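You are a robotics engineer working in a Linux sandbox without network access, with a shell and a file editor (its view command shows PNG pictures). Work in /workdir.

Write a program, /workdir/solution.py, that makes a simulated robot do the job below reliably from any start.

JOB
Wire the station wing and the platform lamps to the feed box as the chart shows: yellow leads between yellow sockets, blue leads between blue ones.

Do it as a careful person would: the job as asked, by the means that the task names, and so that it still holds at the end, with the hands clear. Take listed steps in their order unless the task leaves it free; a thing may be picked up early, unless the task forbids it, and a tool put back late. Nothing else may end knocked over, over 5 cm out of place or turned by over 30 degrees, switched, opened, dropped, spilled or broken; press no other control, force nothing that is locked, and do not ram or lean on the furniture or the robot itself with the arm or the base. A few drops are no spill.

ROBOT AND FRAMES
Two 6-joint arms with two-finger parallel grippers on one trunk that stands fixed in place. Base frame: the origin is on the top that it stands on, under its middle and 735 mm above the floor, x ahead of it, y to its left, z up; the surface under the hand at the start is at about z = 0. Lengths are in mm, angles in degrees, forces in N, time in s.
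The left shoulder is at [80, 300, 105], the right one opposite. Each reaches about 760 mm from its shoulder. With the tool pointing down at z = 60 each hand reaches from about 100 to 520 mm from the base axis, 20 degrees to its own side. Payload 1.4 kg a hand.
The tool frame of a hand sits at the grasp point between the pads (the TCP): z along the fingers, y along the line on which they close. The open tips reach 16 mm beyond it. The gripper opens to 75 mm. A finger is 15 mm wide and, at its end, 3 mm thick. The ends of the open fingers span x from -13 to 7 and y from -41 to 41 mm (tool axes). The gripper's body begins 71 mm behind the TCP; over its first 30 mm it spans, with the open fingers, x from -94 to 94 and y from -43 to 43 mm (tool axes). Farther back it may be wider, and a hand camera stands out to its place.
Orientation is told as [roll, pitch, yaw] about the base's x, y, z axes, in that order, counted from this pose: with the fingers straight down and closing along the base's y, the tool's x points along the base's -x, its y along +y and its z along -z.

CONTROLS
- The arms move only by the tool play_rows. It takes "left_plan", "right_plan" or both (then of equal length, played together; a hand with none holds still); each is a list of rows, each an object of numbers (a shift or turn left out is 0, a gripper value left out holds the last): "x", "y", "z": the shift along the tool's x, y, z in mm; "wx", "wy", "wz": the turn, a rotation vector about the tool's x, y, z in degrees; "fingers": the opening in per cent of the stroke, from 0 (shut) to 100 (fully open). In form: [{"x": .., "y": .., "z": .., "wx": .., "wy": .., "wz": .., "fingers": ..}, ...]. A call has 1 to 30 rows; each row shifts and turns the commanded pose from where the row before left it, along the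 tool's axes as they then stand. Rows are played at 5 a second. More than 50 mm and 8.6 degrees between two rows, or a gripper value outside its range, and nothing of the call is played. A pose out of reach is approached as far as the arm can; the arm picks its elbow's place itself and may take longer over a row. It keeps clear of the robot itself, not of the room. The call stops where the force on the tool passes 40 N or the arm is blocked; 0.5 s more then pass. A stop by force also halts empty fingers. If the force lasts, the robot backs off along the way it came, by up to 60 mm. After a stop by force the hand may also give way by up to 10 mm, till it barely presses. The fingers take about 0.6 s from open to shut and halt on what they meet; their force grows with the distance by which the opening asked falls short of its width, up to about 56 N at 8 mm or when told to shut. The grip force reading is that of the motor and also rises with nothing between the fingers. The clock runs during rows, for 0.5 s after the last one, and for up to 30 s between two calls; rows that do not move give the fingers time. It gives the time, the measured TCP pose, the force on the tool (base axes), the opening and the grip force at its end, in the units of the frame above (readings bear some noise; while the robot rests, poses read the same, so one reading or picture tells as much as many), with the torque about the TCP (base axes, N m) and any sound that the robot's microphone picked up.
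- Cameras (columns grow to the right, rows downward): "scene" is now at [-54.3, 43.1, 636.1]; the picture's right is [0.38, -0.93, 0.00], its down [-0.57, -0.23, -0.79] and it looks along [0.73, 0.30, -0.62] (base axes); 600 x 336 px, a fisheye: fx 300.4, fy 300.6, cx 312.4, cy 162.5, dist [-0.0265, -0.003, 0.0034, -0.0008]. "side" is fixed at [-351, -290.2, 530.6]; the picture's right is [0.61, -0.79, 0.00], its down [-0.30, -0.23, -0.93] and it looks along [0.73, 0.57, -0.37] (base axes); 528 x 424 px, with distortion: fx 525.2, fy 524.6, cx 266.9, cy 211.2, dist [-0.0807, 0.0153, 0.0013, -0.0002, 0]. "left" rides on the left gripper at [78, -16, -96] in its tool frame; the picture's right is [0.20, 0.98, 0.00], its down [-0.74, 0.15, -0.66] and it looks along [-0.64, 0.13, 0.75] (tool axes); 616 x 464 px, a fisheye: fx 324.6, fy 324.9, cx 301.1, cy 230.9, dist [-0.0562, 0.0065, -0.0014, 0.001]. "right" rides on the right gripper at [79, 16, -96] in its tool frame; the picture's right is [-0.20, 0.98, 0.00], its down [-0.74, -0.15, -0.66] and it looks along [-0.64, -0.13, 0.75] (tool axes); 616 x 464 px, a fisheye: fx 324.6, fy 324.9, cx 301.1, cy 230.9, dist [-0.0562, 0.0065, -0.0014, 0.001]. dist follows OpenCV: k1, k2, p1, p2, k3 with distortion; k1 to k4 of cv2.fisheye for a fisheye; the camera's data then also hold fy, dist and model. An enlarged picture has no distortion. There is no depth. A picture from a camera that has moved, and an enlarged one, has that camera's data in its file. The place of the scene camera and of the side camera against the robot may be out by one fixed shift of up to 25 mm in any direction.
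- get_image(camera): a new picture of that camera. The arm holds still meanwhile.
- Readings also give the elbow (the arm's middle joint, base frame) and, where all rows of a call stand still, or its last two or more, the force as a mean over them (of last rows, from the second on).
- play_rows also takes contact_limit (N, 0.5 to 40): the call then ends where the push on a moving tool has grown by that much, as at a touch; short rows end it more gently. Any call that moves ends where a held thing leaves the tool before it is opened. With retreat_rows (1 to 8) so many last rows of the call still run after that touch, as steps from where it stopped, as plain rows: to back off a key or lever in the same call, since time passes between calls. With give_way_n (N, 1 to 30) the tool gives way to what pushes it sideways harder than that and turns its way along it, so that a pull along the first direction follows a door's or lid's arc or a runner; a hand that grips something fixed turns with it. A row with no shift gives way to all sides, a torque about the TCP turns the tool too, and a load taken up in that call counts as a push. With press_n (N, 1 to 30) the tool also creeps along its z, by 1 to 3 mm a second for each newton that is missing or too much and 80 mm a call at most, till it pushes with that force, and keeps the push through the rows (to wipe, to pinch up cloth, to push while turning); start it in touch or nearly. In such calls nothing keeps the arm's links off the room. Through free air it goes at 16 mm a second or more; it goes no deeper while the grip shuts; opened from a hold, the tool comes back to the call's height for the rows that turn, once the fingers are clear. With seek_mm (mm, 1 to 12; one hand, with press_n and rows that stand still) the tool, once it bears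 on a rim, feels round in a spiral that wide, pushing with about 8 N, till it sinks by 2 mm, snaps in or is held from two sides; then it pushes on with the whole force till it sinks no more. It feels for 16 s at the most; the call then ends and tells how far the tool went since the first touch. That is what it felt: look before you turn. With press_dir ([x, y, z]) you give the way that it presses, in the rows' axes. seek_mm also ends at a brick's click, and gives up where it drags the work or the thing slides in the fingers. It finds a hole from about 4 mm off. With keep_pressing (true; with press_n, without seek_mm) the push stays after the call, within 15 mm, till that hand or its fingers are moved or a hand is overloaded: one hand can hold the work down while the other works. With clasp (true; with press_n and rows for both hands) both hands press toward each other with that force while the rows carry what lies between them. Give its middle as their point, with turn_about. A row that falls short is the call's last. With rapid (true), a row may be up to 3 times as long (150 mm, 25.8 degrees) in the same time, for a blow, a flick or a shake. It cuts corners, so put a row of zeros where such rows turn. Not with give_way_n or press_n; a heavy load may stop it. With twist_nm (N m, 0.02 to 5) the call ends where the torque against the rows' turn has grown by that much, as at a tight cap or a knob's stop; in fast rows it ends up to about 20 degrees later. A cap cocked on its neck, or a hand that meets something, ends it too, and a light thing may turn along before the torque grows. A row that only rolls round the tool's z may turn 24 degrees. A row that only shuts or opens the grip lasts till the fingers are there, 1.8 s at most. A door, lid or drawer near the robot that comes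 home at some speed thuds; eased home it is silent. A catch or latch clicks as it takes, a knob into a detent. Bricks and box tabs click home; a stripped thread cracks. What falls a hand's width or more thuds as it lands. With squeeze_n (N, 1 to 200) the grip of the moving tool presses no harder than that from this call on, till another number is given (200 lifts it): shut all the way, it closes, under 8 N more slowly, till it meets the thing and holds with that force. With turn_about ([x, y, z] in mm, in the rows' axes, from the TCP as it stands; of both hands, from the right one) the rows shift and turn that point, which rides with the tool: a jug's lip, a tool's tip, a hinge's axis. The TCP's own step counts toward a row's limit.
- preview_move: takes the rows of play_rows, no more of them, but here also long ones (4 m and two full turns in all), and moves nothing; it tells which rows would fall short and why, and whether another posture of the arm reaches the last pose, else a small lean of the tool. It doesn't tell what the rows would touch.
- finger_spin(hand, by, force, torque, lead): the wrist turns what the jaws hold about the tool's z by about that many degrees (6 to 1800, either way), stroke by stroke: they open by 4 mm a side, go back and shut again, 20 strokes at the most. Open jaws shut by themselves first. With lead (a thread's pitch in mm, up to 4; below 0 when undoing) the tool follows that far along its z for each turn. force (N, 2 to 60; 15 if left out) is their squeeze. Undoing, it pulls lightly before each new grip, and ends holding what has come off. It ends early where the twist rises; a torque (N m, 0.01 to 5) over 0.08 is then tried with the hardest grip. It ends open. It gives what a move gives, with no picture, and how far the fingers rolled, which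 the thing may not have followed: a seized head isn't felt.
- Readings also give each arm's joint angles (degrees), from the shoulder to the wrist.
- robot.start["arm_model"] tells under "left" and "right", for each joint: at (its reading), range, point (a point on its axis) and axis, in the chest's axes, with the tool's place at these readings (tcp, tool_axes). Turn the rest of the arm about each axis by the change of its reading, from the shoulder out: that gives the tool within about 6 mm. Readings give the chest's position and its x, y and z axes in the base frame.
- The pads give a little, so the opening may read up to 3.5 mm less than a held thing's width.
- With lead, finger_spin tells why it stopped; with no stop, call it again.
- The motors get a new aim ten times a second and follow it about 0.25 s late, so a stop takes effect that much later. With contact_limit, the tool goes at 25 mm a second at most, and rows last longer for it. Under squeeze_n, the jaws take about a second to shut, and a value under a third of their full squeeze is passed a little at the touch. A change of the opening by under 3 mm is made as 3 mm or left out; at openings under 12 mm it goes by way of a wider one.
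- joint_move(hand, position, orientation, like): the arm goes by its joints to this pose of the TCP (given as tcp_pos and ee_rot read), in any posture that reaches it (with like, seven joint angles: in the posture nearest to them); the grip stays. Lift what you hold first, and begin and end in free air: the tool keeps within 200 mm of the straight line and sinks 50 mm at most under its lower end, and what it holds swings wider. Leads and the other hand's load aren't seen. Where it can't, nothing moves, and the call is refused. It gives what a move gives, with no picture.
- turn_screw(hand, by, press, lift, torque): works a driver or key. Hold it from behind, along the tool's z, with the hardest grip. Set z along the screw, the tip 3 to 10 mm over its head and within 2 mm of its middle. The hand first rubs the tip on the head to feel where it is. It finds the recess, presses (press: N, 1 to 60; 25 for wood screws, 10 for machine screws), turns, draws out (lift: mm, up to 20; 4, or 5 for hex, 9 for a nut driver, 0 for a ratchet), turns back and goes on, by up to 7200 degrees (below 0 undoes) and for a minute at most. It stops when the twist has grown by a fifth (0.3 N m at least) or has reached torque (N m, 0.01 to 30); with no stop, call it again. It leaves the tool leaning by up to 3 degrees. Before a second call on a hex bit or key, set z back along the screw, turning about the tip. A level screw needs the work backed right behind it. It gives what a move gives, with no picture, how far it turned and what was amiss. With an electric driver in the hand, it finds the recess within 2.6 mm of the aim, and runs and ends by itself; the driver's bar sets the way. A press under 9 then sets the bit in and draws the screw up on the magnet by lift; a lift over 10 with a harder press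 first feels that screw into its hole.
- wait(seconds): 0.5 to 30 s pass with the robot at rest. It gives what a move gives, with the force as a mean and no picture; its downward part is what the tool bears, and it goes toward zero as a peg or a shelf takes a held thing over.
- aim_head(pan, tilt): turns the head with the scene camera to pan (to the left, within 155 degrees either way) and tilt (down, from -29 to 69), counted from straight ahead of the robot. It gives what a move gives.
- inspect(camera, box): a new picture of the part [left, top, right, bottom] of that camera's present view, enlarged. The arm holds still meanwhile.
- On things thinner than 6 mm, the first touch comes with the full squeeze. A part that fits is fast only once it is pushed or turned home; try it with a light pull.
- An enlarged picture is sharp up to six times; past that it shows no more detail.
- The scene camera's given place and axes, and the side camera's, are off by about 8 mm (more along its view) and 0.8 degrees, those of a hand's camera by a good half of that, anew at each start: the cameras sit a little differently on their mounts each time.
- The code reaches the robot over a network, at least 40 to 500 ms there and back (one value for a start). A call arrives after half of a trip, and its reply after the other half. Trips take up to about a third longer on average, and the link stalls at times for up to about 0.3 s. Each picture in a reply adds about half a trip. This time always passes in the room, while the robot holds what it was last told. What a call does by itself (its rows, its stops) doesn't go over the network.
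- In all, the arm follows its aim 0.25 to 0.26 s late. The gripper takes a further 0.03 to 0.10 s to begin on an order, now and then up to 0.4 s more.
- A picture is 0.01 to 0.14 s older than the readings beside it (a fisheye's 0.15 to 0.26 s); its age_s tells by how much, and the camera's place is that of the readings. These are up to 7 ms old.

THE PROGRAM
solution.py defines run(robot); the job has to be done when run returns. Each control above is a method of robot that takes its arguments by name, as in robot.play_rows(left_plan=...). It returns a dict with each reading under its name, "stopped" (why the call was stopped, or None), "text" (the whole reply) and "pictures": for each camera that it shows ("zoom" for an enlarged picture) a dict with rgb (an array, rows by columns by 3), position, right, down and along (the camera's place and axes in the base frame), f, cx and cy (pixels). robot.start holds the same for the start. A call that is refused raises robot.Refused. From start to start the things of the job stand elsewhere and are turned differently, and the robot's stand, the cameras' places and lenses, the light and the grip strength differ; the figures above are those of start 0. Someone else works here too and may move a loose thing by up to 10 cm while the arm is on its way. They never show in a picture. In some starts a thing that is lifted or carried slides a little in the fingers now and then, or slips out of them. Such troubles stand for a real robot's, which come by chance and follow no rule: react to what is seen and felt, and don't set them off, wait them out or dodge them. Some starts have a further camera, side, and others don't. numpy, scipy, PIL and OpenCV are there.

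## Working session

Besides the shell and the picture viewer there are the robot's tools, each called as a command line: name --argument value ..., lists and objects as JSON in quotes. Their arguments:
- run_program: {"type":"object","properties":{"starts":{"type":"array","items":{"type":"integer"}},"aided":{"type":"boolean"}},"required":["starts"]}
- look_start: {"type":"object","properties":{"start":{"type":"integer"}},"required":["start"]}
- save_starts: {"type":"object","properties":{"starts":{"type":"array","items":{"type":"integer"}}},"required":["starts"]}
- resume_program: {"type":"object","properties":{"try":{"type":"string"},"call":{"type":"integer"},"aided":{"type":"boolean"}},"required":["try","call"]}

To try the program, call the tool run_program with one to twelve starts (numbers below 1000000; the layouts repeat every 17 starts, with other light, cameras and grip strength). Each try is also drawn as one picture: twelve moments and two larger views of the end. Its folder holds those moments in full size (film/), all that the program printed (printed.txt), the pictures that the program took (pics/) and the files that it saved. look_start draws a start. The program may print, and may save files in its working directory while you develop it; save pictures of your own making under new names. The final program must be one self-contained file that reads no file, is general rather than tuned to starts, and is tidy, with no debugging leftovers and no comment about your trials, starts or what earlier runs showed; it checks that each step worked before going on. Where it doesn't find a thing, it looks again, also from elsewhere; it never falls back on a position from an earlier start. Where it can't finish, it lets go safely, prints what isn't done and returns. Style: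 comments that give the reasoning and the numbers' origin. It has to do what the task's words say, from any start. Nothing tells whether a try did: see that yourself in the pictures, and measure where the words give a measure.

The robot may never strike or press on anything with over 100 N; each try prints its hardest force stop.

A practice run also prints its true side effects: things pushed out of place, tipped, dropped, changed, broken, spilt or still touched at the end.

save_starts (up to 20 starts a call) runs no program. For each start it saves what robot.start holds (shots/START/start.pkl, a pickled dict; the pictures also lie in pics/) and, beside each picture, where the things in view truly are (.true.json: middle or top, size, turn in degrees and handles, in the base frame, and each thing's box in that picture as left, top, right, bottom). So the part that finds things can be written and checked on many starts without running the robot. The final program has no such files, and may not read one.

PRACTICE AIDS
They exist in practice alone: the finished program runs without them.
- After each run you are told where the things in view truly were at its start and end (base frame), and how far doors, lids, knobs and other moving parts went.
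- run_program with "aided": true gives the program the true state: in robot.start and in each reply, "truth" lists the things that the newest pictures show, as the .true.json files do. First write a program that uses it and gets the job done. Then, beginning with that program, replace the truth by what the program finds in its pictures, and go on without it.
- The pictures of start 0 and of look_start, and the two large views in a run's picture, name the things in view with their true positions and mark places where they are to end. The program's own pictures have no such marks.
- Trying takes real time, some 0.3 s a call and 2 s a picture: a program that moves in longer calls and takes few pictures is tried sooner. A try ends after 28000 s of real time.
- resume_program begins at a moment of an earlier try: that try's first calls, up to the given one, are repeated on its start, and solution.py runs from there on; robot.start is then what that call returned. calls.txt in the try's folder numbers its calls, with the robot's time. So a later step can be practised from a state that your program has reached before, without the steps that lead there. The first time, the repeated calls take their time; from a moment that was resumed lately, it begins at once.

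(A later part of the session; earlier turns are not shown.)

```bash
cd /workdir && grep -v "survey\|option\|#\|lying\|look" runs/027_start120/log.txt | tr -s ' ' | sed 's/\. / /g; s/\[ /[/g' | cut -c1-140 | head -75
```

```text
 ~ 6.5 13 [0 -36 85 55 91 0.] [-0.8 -0.2 1.2 -1.6 -0 -1.1] 
board [505.12 186.07 0 ] -45.46755979369223
 ~ 16.1 11 [8 19 64 77 89 -0.] [0.2 0.9 -1.3 1.2 -0.7 -0.7] 
 ~ 20.1 11 [-7 5 107 19 69 -18.] [-0.1 -1.8 1.3 -1.9 -1 -0.7] 
 ~ 23.7 9 [22 3 97 60 97 23.] [0.3 -1.1 -1.6 1.4 0.9 1.3] 
 ~ 28.4 15 [2 23 69 80 80 -59.] [-0.1 1.6 -1.7 1.2 -1 -1.3] 
cal [0.22 -0.66 0.34 1.92 1.24 1.61 0 0.02 0.03 0.25 0.37 -0 0.25 0.04 0.03 0.05 0.12 0.01 -0.33 -0.19 -0.31 3.73 2.12 -0.04 -0.11 0.29 0.44
 7.04 -0.13]
 ~ 34.5 21 [-0 -36 85 55 90 -0.] [-0 -0.3 0.9 -1.4 1.1 1.3] 
PLUG blue STATION WING [-38 36 6.] -103 (-25, False, 2) -0.4 34.5
 NUDGE 12 [-27.05 35.86 0 ] [-8, -4, -14, 0, -20, 18, 15, 20, 11, 23] 18 6.5
 ~ 49.8 14 [-1 33 77 58 78 44.] [-0.3 0.7 -1.1 1 -1 1.1] 
 ~ 55.2 8 [-1 34 82 50 78 44.] [0.5 1.4 0.9 -1 0.9 0.9] 
 hover -3.8 -2.0 2.7
 ~ 58.1 6 [-0 35 82 51 78 44.] [0.5 1.4 1.2 -1.3 0.8 1.1] 
 hover 0.3 0.1 1.1
 ~ 60.9 5 [-0 36 82 50 78 44.] [0.4 1.6 0.6 -1 0.8 1 ] 
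 ~ 62.9 5 [-0 36 82 50 78 44.] [0.4 1.6 0.6 -0.6 0.8 0.9] 
 ~ 64.9 5 [-0 36 82 50 78 44.] [0.4 1.6 0.5 -0.5 0.8 0.9] 
 landed [-2.37 1.54 3.23] [-2.9, 1.3, 2.8]
 stroke 15.5 [-24.84 38.51 3.18] [-2.9, 1.3, 2.8]
 ~ 66.7 4 [-1 35 84 48 78 44.] [-0.8 -1.1 1.7 -0.7 1 -1.2] 
 stroke 15.8 [-24.57 38.53 3.78] [4.6, -1.3, 4.1]
 ~ 68.7 5 [-2 34 86 47 77 43.] [-0.6 -0.9 1.3 1 1.6 -1.3] 
 stroke 8.0 [-32.35 39.86 4.38] [4.9, -1.9, 2.7]
 ~ 70.7 5 [-2 33 87 47 77 43.] [-0.9 -0.7 1.7 2.6 1.7 -1.4] 
 stroke 3.8 [-36.5 37.97 3.38] [4.3, -1.2, 3.3]
 ~ 72.5 4 [-3 33 88 47 77 42.] [-0.6 -1 1.2 2.4 1.7 -1.3] 
 stroke -2.4 [-42.77 37.49 3.28] [5.0, -0.4, 2.4]
 ~ 75.2 5 [-3 32 88 48 78 42.] [-0.3 -2 0.9 0.7 0.6 -0.9] 
 ~ 77.2 5 [-3 30 83 56 78 41.] [-0.4 -2.4 -0.3 0.5 0.5 -0.7] 
 ~ 80.8 13 [1 -37 85 54 91 0.] [-0.2 0 0.4 -0.8 0.2 -1.1] 
PLUG yellow PLATFORM [-43 -74 6.] 119 (34.0, True, 2) 3.9 80.8
 ~ 98.2 25 [-1 27 97 63 55 68.] [-0.3 0.4 0.9 0.6 -1.1 1.3] 
 ~ 103.8 8 [-1 30 100 55 55 68.] [0.5 1 1 -1.1 0.9 1.1] 
 hover 4.0 -0.3 -0.7
 ~ 106.8 6 [-1 30 101 54 55 69.] [0.6 1 0.9 -0.8 1 1.1] 
 hover 0.3 -0.3 -0.5
 ~ 109.6 5 [-1 32 101 54 55 69.] [0.4 1.1 0.5 -0.5 0.8 0.7] 
 ~ 111.6 5 [-1 32 101 54 55 69.] [0.4 1.3 0.5 -0.5 0.8 0.7] 
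 landed [0.73 0.82 1.26] [-0.5, 0.9, 1.2]
 grip 11.2 113.0
 ~ 115.0 5 [-1 31 101 54 55 69.] [0.4 -2.2 0.5 -0.7 0.6 0.7] 
 ~ 117.0 5 [-2 27 98 62 55 68.] [-0.3 -1.9 -1.1 1.1 0.6 -0.9] 
 held [-0 -3 -179.] [0.8 -1.3 -1.9] 0.91 11.2 new
 TURN to [-110 0 6.] 129
 ~ 119.9 4 [-17 31 95 67 58 62.] [0.2 1 -0.8 1 0.5 -0.9] 
 ~ 122.3 7 [-17 34 97 62 58 62.] [0.5 1 0.8 -1 0.8 1 ] 
 ~ 124.3 5 [-17 35 97 62 57 62.] [0.6 2.9 0.6 -0.8 1.3 0.8] 
 ~ 128.1 5 [-17 31 101 58 57 62.] [0.6 0.4 -3.2 3.3 1.4 0.9] 
 ~ 130.1 5 [-20 25 101 62 57 59.] [0.7 0.7 -5.4 5 1.4 0.4] 
 ~ 135.5 22 [-5 -44 92 52 86 0.] [4.9 7.7 -8 1.7 5.5 -1 ] 
FINAL [('Sb', 0.0), ('Wb', 0.0), ('Lb', 0.0), ('Pb', 0.0), ('Sy', 0.0), ('Wy', 0.0), ('Ly', 0.0), ('Py', 0.0)]
```

```bash
cd /workdir && wc -l src/*.py && cat src/p3_arm.py
```

```text
    95 src/devlib.py
   136 src/p1_geometry.py
   207 src/p2_board.py
   231 src/p3_arm.py
   132 src/p4_plug.py
   192 src/p5_hand.py
    80 src/p6_survey.py
   479 src/p7_work.py
   264 src/p8_job.py
    82 src/track.py
    57 src/x1.py
    21 src/x10.py
    12 src/x11.py
     5 src/x12.py
    16 src/x2.py
    12 src/x3.py
    26 src/x4.py
    44 src/x5.py
    30 src/x6.py
     7 src/x7.py
    32 src/x8.py
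    14 src/x9.py
    11 src/x_common.py
    22 src/x_help.py
     1 src/x_limit.py
  2208 total


# ---------------------------------------------------------------- the left arm
# The links' sizes are those of robot.start["arm_model"], turned to right angles.

ARM_FOOT = np.array([60.0, 300.0, 105.0])
JOINT_RANGE = np.array([[-148, 173], [-88, 118], [2, 175], [-88, 88], [2, 178], [-118, 118]], float)
WRIST_TO_TCP = np.array([44.0, 0.0, 166.3])
# Friction makes each joint stop this far short of its command, going up and going down.
LAG_UP = np.array([0.42, 1.1, 0.8, 1.5, 1.2, 0.9])
LAG_DOWN = np.array([0.40, 1.5, 1.3, 1.5, 1.3, 0.9])
STIFFNESS = np.radians([80, 80, 80, 10, 10, 10])  # N m for each degree of lag


def chain(q):
    """The joints' axes, a point on each, and the tool's pose, in the base frame."""
    links = (((0, 0, 0), -EZ, 0), ((20, 0, 0), EY, 0), ((0, 0, 264), EY, 90),
             ((245, 0, 60), EY, 90), ((0, 0, -74), EX, 90), ((0, 0, 0), EZ, 0))
    axes, points, frame, place = [], [], np.eye(3), ARM_FOOT
    for angle, (offset, axis, zero) in zip(q, links):
        place = place + frame @ offset
        frame = frame @ turn(axis * (angle - zero))
        axes.append(frame @ axis)
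        points.append(place)
    return np.array(axes), np.array(points), pose(frame @ DOWN, place + frame @ DOWN @ WRIST_TO_TCP)


def tool_at(q):
    return chain(q)[2]


def moves_at(q):
    """How the TCP moves for a degree of each joint."""
    axes, points, tool = chain(q)
    return np.radians(np.cross(axes, tool[:3, 3] - points))


def joints_for(tool):
    """The joint angles for a tool pose in the base frame, elbow up; beyond its reach the arm points there."""
    wrist = apply(tool, -WRIST_TO_TCP) - ARM_FOOT
    swing = heading_of(wrist)
    m = turn(-swing * EZ) @ tool[:3, :3] @ DOWN
    pitch, yaw, roll = np.arctan2(m[0, 2], m[2, 2]), np.arcsin(np.clip(-m[1, 2], -1, 1)), np.arctan2(m[1, 0], m[1, 1])
    out, up = np.hypot(wrist[0], wrist[1]) - 20 + 74 * np.sin(pitch), wrist[2] + 74 * np.cos(pitch)
    upper, fore = 264.0, np.hypot(245, 60)
    span = np.clip(np.hypot(out, up), 20, upper + fore - 1e-6)
    elbow = np.pi - np.arccos((upper ** 2 + fore ** 2 - span ** 2) / (2 * upper * fore)) + np.arctan2(60, 245)
    shoulder = np.arctan2(out, up) - np.arccos((upper ** 2 + span ** 2 - fore ** 2) / (2 * upper * span))
    return np.r_[-swing, np.degrees([shoulder, elbow, pitch + np.pi - shoulder - elbow, yaw + np.pi / 2, roll])]


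def raised(q, height):
    """The joint angles at which the shoulder alone has lifted the hand by that much."""
    return q + (0, height / moves_at(q)[1, 2], 0, 0, 0, 0)


def lead_for(q, point, force):
    """How far the commands must lead the joints to press with `force` at `point` (base frame)."""
    axes, points, _ = chain(q)
    return (axes * np.cross(point - points, force)).sum(1) / 1000 / STIFFNESS


def weight_torques(q):
    """Roughly the torque (N m) that the arm's weight puts on each joint; only its shape matters."""
    axes, points, tool = chain(q)
    middles = np.array([(points[1] + points[2]) / 2, (points[2] + points[3]) / 2, (points[3] + points[4]) / 2,
                        points[4], apply(tool, (-40, 0, -95))])
    weights = np.array([13.0, 10.0, 4.5, 4.0, 8.0]) * np.triu(np.ones((6, 5)), -1)
    levers = (weights @ middles - weights.sum(1)[:, None] * points) / 1000
    return axes[:, 1] * levers[:, 0] - axes[:, 0] * levers[:, 1]


class Calibration:
    """Where the hand truly is for given readings: a Kalman filter, fed with the hand camera's
    views of the board. Its state holds each joint's zero error, sag under weight and play,
    the error of the camera's mount and the board's place."""

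    ZERO, SAG, PLAY, MOUNT, BOARD = (slice(k, k + 6) for k in range(0, 30, 6))

    def __init__(self, mount, board):
        self.mount_read, self.board_seen = mount, board
        self.x = np.zeros(30)
        self.x[self.SAG] = (0, 0.04, 0.03, 0.35, 0.4, 0)
        self.x[self.PLAY] = (0.18, 0.03, 0.03, 0.12, 0.15, 0.12)
        self.covariance = np.diag(np.square([1, 1, 1.5, 3, 2.5, 2.5,
                                             1e-3, 0.04, 0.04, 0.2, 0.3, 1e-3,
                                             0.08, 0.04, 0.04, 0.1, 0.1, 0.1,
                                             0.6, 0.6, 0.6, 3, 3, 3,
                                             1, 1, 1.5, 20, 20, 8]))

    def mount(self, x=None):
        return nudged(self.mount_read, (self.x if x is None else x)[self.MOUNT])

    def board(self, x=None):
        """The board's pose in the base frame."""
        return nudged(self.board_seen, (self.x if x is None else x)[self.BOARD])

    def errors(self, q, drive, x=None):
        """True minus read joint angles. `drive` is -1 to 1: which way each motor last pulled."""
        x = self.x if x is None else x
        return x[self.ZERO] + x[self.SAG] * weight_torques(q) - x[self.PLAY] * drive

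    def tool(self, q, drive, x=None):
        return inverse(self.board(x)) @ tool_at(q + self.errors(q, drive, x))

    def joints(self, tool, drive=0.0):
        """The readings at which the tool truly has this pose in the board's frame."""
        q = joints_for(self.board() @ tool)
        return q - self.errors(q, drive)

    def limits(self, q):
        """The least and the greatest readings: a joint's range binds both its reading and its true angle."""
        errors = self.errors(q, 0.0)
        return JOINT_RANGE[:, 0] - np.minimum(errors, 0), JOINT_RANGE[:, 1] - np.maximum(errors, 0)

    def learn(self, miss_at, noise, gate=np.inf):
        """Takes in a measurement; miss_at(x) is how far it is from what the state x predicts."""
        x = self.x
        for _ in range(2):
            miss, slope = jacobian(miss_at, x)
            miss = miss + slope @ (self.x - x)
            spread = slope @ self.covariance @ slope.T + noise
            gain = self.covariance @ slope.T @ np.linalg.inv(spread)
            x = self.x - gain @ miss
        surprise = np.sqrt(miss @ np.linalg.solve(spread, miss))
        if surprise < gate:
            self.x, self.covariance = x, self.covariance - gain @ slope @ self.covariance
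        return surprise


def read_tool(reply):
    roll, pitch, yaw = reply["left_ee_rot"]
    return pose(turn(yaw * EZ) @ turn(pitch * EY) @ turn(roll * EX) @ DOWN, reply["left_tcp_pos"])


def rows_for(step, count):
    """So many rows that make this step, given in the tool's frame, along a straight line."""
    spin = turn_of(step) / count
    return [dict(zip(("x", "y", "z", "wx", "wy", "wz"), np.r_[turn(spin * k).T @ step[:3, 3] / count, spin].tolist()))
            for k in range(count)]


class Arm:
    """Moves the left arm by its joints, making up for their friction."""

    def __init__(self, robot):
        self.robot = robot
        self.snapped = False  # whether a plug was heard to go home
        self.adrift = False   # whether the commanded pose is known only roughly
        self.note(robot.start)
        self.command = self.q.copy()

    def note(self, reply):
        self.reply = reply
        self.q = joints_for(read_tool(reply))
        self.width = reply["left_gripper_width"]
        self.snapped |= "snap" in reply["text"]
        say_if('heard' in reply["text"], '  HEARD', [l for l in reply["text"].split('\n') if 'heard' in l], reply['t'])
        return reply

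    @property
    def drive(self):
        lag = self.command - self.q
        return np.clip(lag / np.where(lag > 0, LAG_UP, LAG_DOWN), -1, 1)

    def rows_to(self, commands):
        rows, last = [], tool_at(self.command)
        for target in map(tool_at, commands):
            step, last = inverse(last) @ target, target
            # Just inside the limits of a row, 50 mm and 8.6 degrees.
            rows += rows_for(step, int(max(np.linalg.norm(step[:3, 3]) / 48, np.linalg.norm(turn_of(step)) / 8.4)) + 1)
        return rows

    def reaches(self, commands):
        text = self.robot.preview_move(left_plan=self.rows_to(commands))["text"]
        return "short by" not in text

    def play(self, commands, rest=1):
        """Plays these joint commands, one row each, and `rest` rows that stand still."""
        rows = self.rows_to(commands) + [{"x": 0}] * rest
        self.command = commands[-1]
        for k in range(0, len(rows), 30):
            reply = self.note(self.robot.play_rows(left_plan=rows[k:k + 30]))
            self.adrift |= bool(reply["stopped"]) or "out of reach" in reply["text"]
            say_if(k + 30 >= len(rows), '    ~', reply['t'], len(rows), self.q.round(0), (self.command - self.q).round(1), [l for l in reply['text'].split('\n') if not l.startswith(('left_', 'right_', 't:', 'chest', 'head', 'left joints'))] or '')
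            say_if("out of reach" in reply["text"], 'NOTE', [l for l in reply["text"].split('\n') if 'out of reach' in l])
            if reply["stopped"]:
                say('STOPPED', reply["stopped"][:70], reply["t"], (self.command - self.q).round(1), reply["left_contact_force"])
                self.command = self.q.copy()
                return False
        return True

    def anchor(self):
        """Rows are steps from the commanded pose, which a stop or a pose out of reach shifts by an unknown
        amount. A joint move to where the hand is makes it known again; that needs free air."""
        q = np.clip(self.q, JOINT_RANGE[:, 0] + 1, JOINT_RANGE[:, 1] - 1)
        tool = tool_at(q)
        m = tool[:3, :3] @ DOWN
        angles = np.degrees([np.arctan2(m[2, 1], m[2, 2]), -np.arcsin(m[2, 0]), np.arctan2(m[1, 0], m[0, 0])])
        try:
            self.note(self.robot.joint_move(hand="left", position=tool[:3, 3].tolist(), orientation=angles.tolist(),
                                            like=np.insert(q, 2, 0).tolist()))
            say('NOTE anchored', self.command - q, self.q - q)
            self.command, self.adrift = q, False
        except self.robot.Refused as why:
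            say('NOTE anchor refused', why)
            pass  # the next move tries again from elsewhere

    def follow(self, path):
        """Leads the readings along a path of joint angles: each joint that is to move is commanded
        ahead by its lag."""
        commands, last, lead = [], self.q, np.clip(self.command - self.q, -LAG_DOWN, LAG_UP)
        for q in path:
            lead = np.where(q - last > 0.05, LAG_UP, np.where(q - last < -0.05, -LAG_DOWN, lead))
            commands.append(np.clip(q + lead, JOINT_RANGE[:, 0] + 0.3, JOINT_RANGE[:, 1] - 0.3))
            last = q
        return self.play(commands)

    def sweep(self, corners, degrees=6.0, mm=35.0):
        """Follows straight lines in joint space through the corners, at about that much a row."""
        corners = np.array([self.q, *corners])
        places = np.array([tool_at(q)[:3, 3] for q in corners])
        lengths = np.maximum(np.abs(np.diff(corners, axis=0)).max(1) / degrees,
                             np.linalg.norm(np.diff(places, axis=0), axis=1) / mm)
        reached = np.r_[0, np.cumsum(lengths + 1e-6)]
        stops = np.linspace(0, reached[-1], int(reached[-1]) + 2)[1:]
        return self.follow(np.array([np.interp(stops, reached, angles) for angles in corners.T]).T)

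    def grip(self, width, **options):
        self.note(self.robot.play_rows(left_plan=[{"fingers": min(width / 0.75, 100)}], **options))
        return self.width
```

```bash
cd /workdir && cat src/p5_hand.py
```

```text
# ---------------------------------------------------------------- the hand and its camera

PARKED = np.array([0, -35, 85, 55, 90, 0.0])  # folded back, out of the head camera's view


@lru_cache
def gripper(width):
    """The gripper, opened that wide, as convex parts in the tool's frame. A finger is slim for 30 mm and
    then flares; its front edge is straight, and its back edge slopes to the corner of the body."""
    sections = ((16, -8, 3), (-14, -39, 8), (-66, -94, 25))  # z, the back edge's x, the thickness
    fingers = [[(x, side * (width / 2 + out), z) for z, back, thick in pair for x in (7, back) for out in (0, thick)]
               for pair in (sections[:2], sections[1:]) for side in (-1, 1)]
    blocks = (product((-94, 10), (-45, 45), (-66, -110)),     # the body
              product((-80, -8), (-35, 35), (-110, -210)),    # the wrist
              product((77, 113), (-34, 2), (-102, -138)))     # the camera
    return [ConvexHull(list(corners)) for corners in (*fingers, *blocks)]


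def outside(points, width):
    """About how far points, given in the tool's frame, lie outside the gripper."""
    return np.min([(points @ part.equations[:, :3].T + part.equations[:, 3]).max(-1) for part in gripper(round(width))], 0)


def clearance(tool, width, points):
    near = apply(inverse(tool), points)
    return outside(near[(np.abs(near) < (130, 70, 220)).all(1)], width).min(initial=20)


def tops_of(blocks):
    """Points all over the blocks' tops, which are what a hand from above would meet."""
    return np.array([(x, y, z1) for (x0, y0, _), (x1, y1, z1) in blocks
                     for x in np.linspace(x0, x1, int((x1 - x0) / 8) + 2) for y in np.linspace(y0, y1, int((y1 - y0) / 4) + 2)])


def skin_of(plugs):
    """Points on the surface of these plugs."""
    ring = [(x, r * np.cos(a), r * np.sin(a)) for x, r in ((PIN, 2), (7, 2), *product(range(-24, 1, 4), [6.2]), *RELIEF)
            for a in np.radians(np.arange(0, 360, 60))]
    return np.array([apply(plug, ring) for plug in plugs]).reshape(-1, 3)


def standing(socket, heading=0.0):
    """The pose of a plug that is home in this socket, for a hand that points along `heading`."""
    return pose(turn(heading * EZ) @ turn(90 * EY) @ turn(180 * EX), socket)


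class Hand:
    """The left hand in the board's frame: where it is, how it gets somewhere and what it sees."""

    def __init__(self, robot, arm, board):
        self.robot, self.arm = robot, arm
        self.lens = Picture(robot.start["pictures"]["left"])
        self.calibration = Calibration(inverse(read_tool(robot.start)) @ self.lens.read, board)
        self.scenery = tops_of([*BOARD, LAMPS])
        self.taken = []  # the sockets in which plugs stand

    def tool(self):
        return self.calibration.tool(self.arm.q, self.arm.drive)

    def camera(self):
        return self.tool() @ self.calibration.mount()

    def room(self, tool):
        """How far the tightest joint is from its end. The elbow is stretched at 14 degrees."""
        q = self.calibration.joints(tool)
        low, high = self.calibration.limits(q)
        return min((q - low).min(), (high - q).min(), (q[2] - 14.1) / 4)

    def stretch(self, q):
        """With the elbow bent by less than 55 degrees, the hand lies up to 15 mm short of where the
        calibration has it. Gives about that many mm."""
        return 0.4 * max(55 - q[2], 0)

    def foot(self):
        return apply(inverse(self.calibration.board()), ARM_FOOT)

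    def corrected(self, goal, tool, wanted, gain=1.0):
        """The joint angles to aim at instead of `goal`, which has brought the tool to `tool` and not to `wanted`.
        Where a joint of the wrist is at its end, the first three keep the place right at the cost of the turn."""
        board = self.calibration.board()
        goal = goal + gain * (joints_for(board @ wanted) - joints_for(board @ tool))
        low, high = self.calibration.limits(goal)
        within = np.clip(goal, low + 2, high - 2)
        moves = moves_at(within)
        within[:3] += np.linalg.solve(moves[:3] @ moves[:3].T + 0.2 * np.eye(3), moves[:3] @ ((goal - within) @ moves))
        within[2] = max(within[2], 18)
        return within

    def shift(self, by, mm=10):
        """Moves the tool along a straight line, at about so many mm a row."""
        tool = self.tool()
        return self.arm.sweep([self.corrected(self.arm.q, tool, shifted(tool, by * k / 3)) for k in (1, 2, 3)], mm / 5, mm)

    def rising(self, tool):
        """How a thing that the hand holds at this pose moves for each mm that the shoulder alone lifts it."""
        axes, points, _ = chain(self.arm.q)
        board = self.calibration.board()
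        move = np.cross(axes[1], apply(board, tool[:3, 3]) - points[1]) @ board[:3, :3]
        return move / move[2]

    def give(self):
        """How many mm the shoulder gives way to a newton on the fingertips."""
        return np.degrees(moves_at(self.arm.q)[1, 2]) ** 2 / 1000 / np.degrees(STIFFNESS[1])

    def sink(self, by):
        """Lets the hand down with the shoulder alone, which is exact, since friction holds the other joints."""
        return self.arm.follow([raised(self.arm.q, -by * k / 3) for k in (1, 2, 3, 3)])

    def obstacles(self, plug, others):
        """Points that are in the way of fingers that go for this plug: on the board, but for what the plug
        lies on, on the plugs that stand in it, and on the other loose ones."""
        higher = self.scenery[self.scenery[:, 2] > level_of(plug) + 1]
        return np.concatenate([higher, skin_of([*map(standing, self.taken), *others])])

    def past_fingers(self, points):
        """Which of these points the fingers do not hide from the hand's camera."""
        points = apply(inverse(self.tool()), points)[:, None]
        sights = points + (self.calibration.mount()[:3, 3] - points) * np.linspace(0.01, 0.6, 24)[:, None]
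        return outside(sights, self.arm.width).min(1) > 0.5

    def picture(self):
        return Picture(self.robot.get_image(camera="left")["pictures"]["left"])

    def enlarged(self, camera, points):
        return Picture(self.robot.inspect(camera="left", box=self.lens.box(camera, points))["pictures"]["zoom"])

    def look(self, sweeps=(0, 4), least=0.55):
        """Takes a picture and learns from the board in it. Gives the picture, the camera's pose,
        and whether the board bore that pose out."""
        calibration, q, drive, picture = self.calibration, self.arm.q, self.arm.drive, self.picture()
        for span in sweeps:
            camera = sweep_camera(picture, self.camera(), span) if span else self.camera()
            camera, information, share, count = track_board([picture], camera, (12, 12, 8, 8, 5, 3, 3))
            noise = np.linalg.inv(information + np.eye(6) * 1e-3) + np.diag(np.repeat([0.15, 0.6 + self.stretch(q)], 3) ** 2)
            say('  look', span, difference(camera, self.camera()).round(1), round(share, 2), count)
            if share > least and count > 80 and calibration.learn(
                    lambda x: difference(calibration.tool(q, drive, x) @ calibration.mount(x), camera), noise, 7) < 7:
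                return picture, camera, True
        return picture, self.camera(), False

    def travel(self, q, margin=40):
        """Goes to the joint angles q. Wherever the straight way would pass less than `margin` over the
        table, the scenery or the arching cords of standing plugs, the shoulder lifts the whole arm."""
        if self.arm.adrift:
            self.arm.anchor()
        start = self.arm.q
        points = np.concatenate([((part.points[:, None] + part.points) / 2)[np.triu_indices(8)]
                                 for part in gripper(round(self.arm.width))])
        blocks = np.array([*BOARD, LAMPS, BACKDROP, *((socket - 50, socket + (50, 50, 65)) for socket in self.taken)])

        def lift_at(joints):
            for lift in np.arange(0, 60, 1.5):
                p = apply(self.calibration.tool(joints - lift * np.eye(6)[1], 0), points)
                if (p[:, 2] - height_under(p, blocks, 12)).min() > margin:
                    break
            return lift

        way = np.linspace(start, q, 13)
        lifts = np.array([lift_at(joints) for joints in way])
        way[:, 1] -= np.max([lift - 3 * np.abs(np.arange(13) - k) for k, lift in enumerate(lifts)], 0)
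        arrived = self.arm.sweep([*way, q])
        if arrived and self.arm.adrift:
            self.arm.anchor()
        return arrived

    def arrive(self, q, steeply=True):
        """Joints that stick cannot make small steps, but they do stop within a millimetre of the same
        place after the same run-up. So every fine move starts from about a degree back. The wrist turns
        against the shoulder's swing to keep the fingers in line, and against the elbow to come down steeply."""
        moves = moves_at(q)
        way = np.array([0.7, 1, 0.8, -1.4 if steeply else 1.2, -1.2 * np.sign(moves[4] @ moves[0]), 1.2])
        start, back = self.arm.q, q - way
        count = int(np.abs(back - start).max() / 2.5) + 1
        return self.arm.follow([*np.linspace(start, back, count + 1)[1:], *np.linspace(back, q, 4)])

    def calibrate(self):
        """Looks at the board from a few postures. The first is high, since the head camera's idea of
        the board's place may be 30 mm out and the hand's readings 6 degrees."""
        learnt = 0
        for place, aside, tilt in (((-90, 0, 200), 0, 10), ((-80, 90, 140), -20, 50), ((-80, -90, 140), 25, 20),
                                   ((-110, 40, 150), -60, 10), ((-120, -40, 220), 20, 30), ((-100, 0, 130), 50, 40)):
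            heading = heading_of(place - self.foot()) + aside
            tools = [pose(turn(heading * EZ) @ turn(-t * EY) @ DOWN, place) for t in range(tilt, 70, 5)]
            tools = [tool for tool in tools if self.room(tool) > 4]
            if tools and self.travel(self.calibration.joints(tools[0]), 60):
                learnt += self.look((0, 5, 14), 0.68)[2]
            if learnt == 4:
                break
        say('cal', self.calibration.x)
        return learnt >= 2
```

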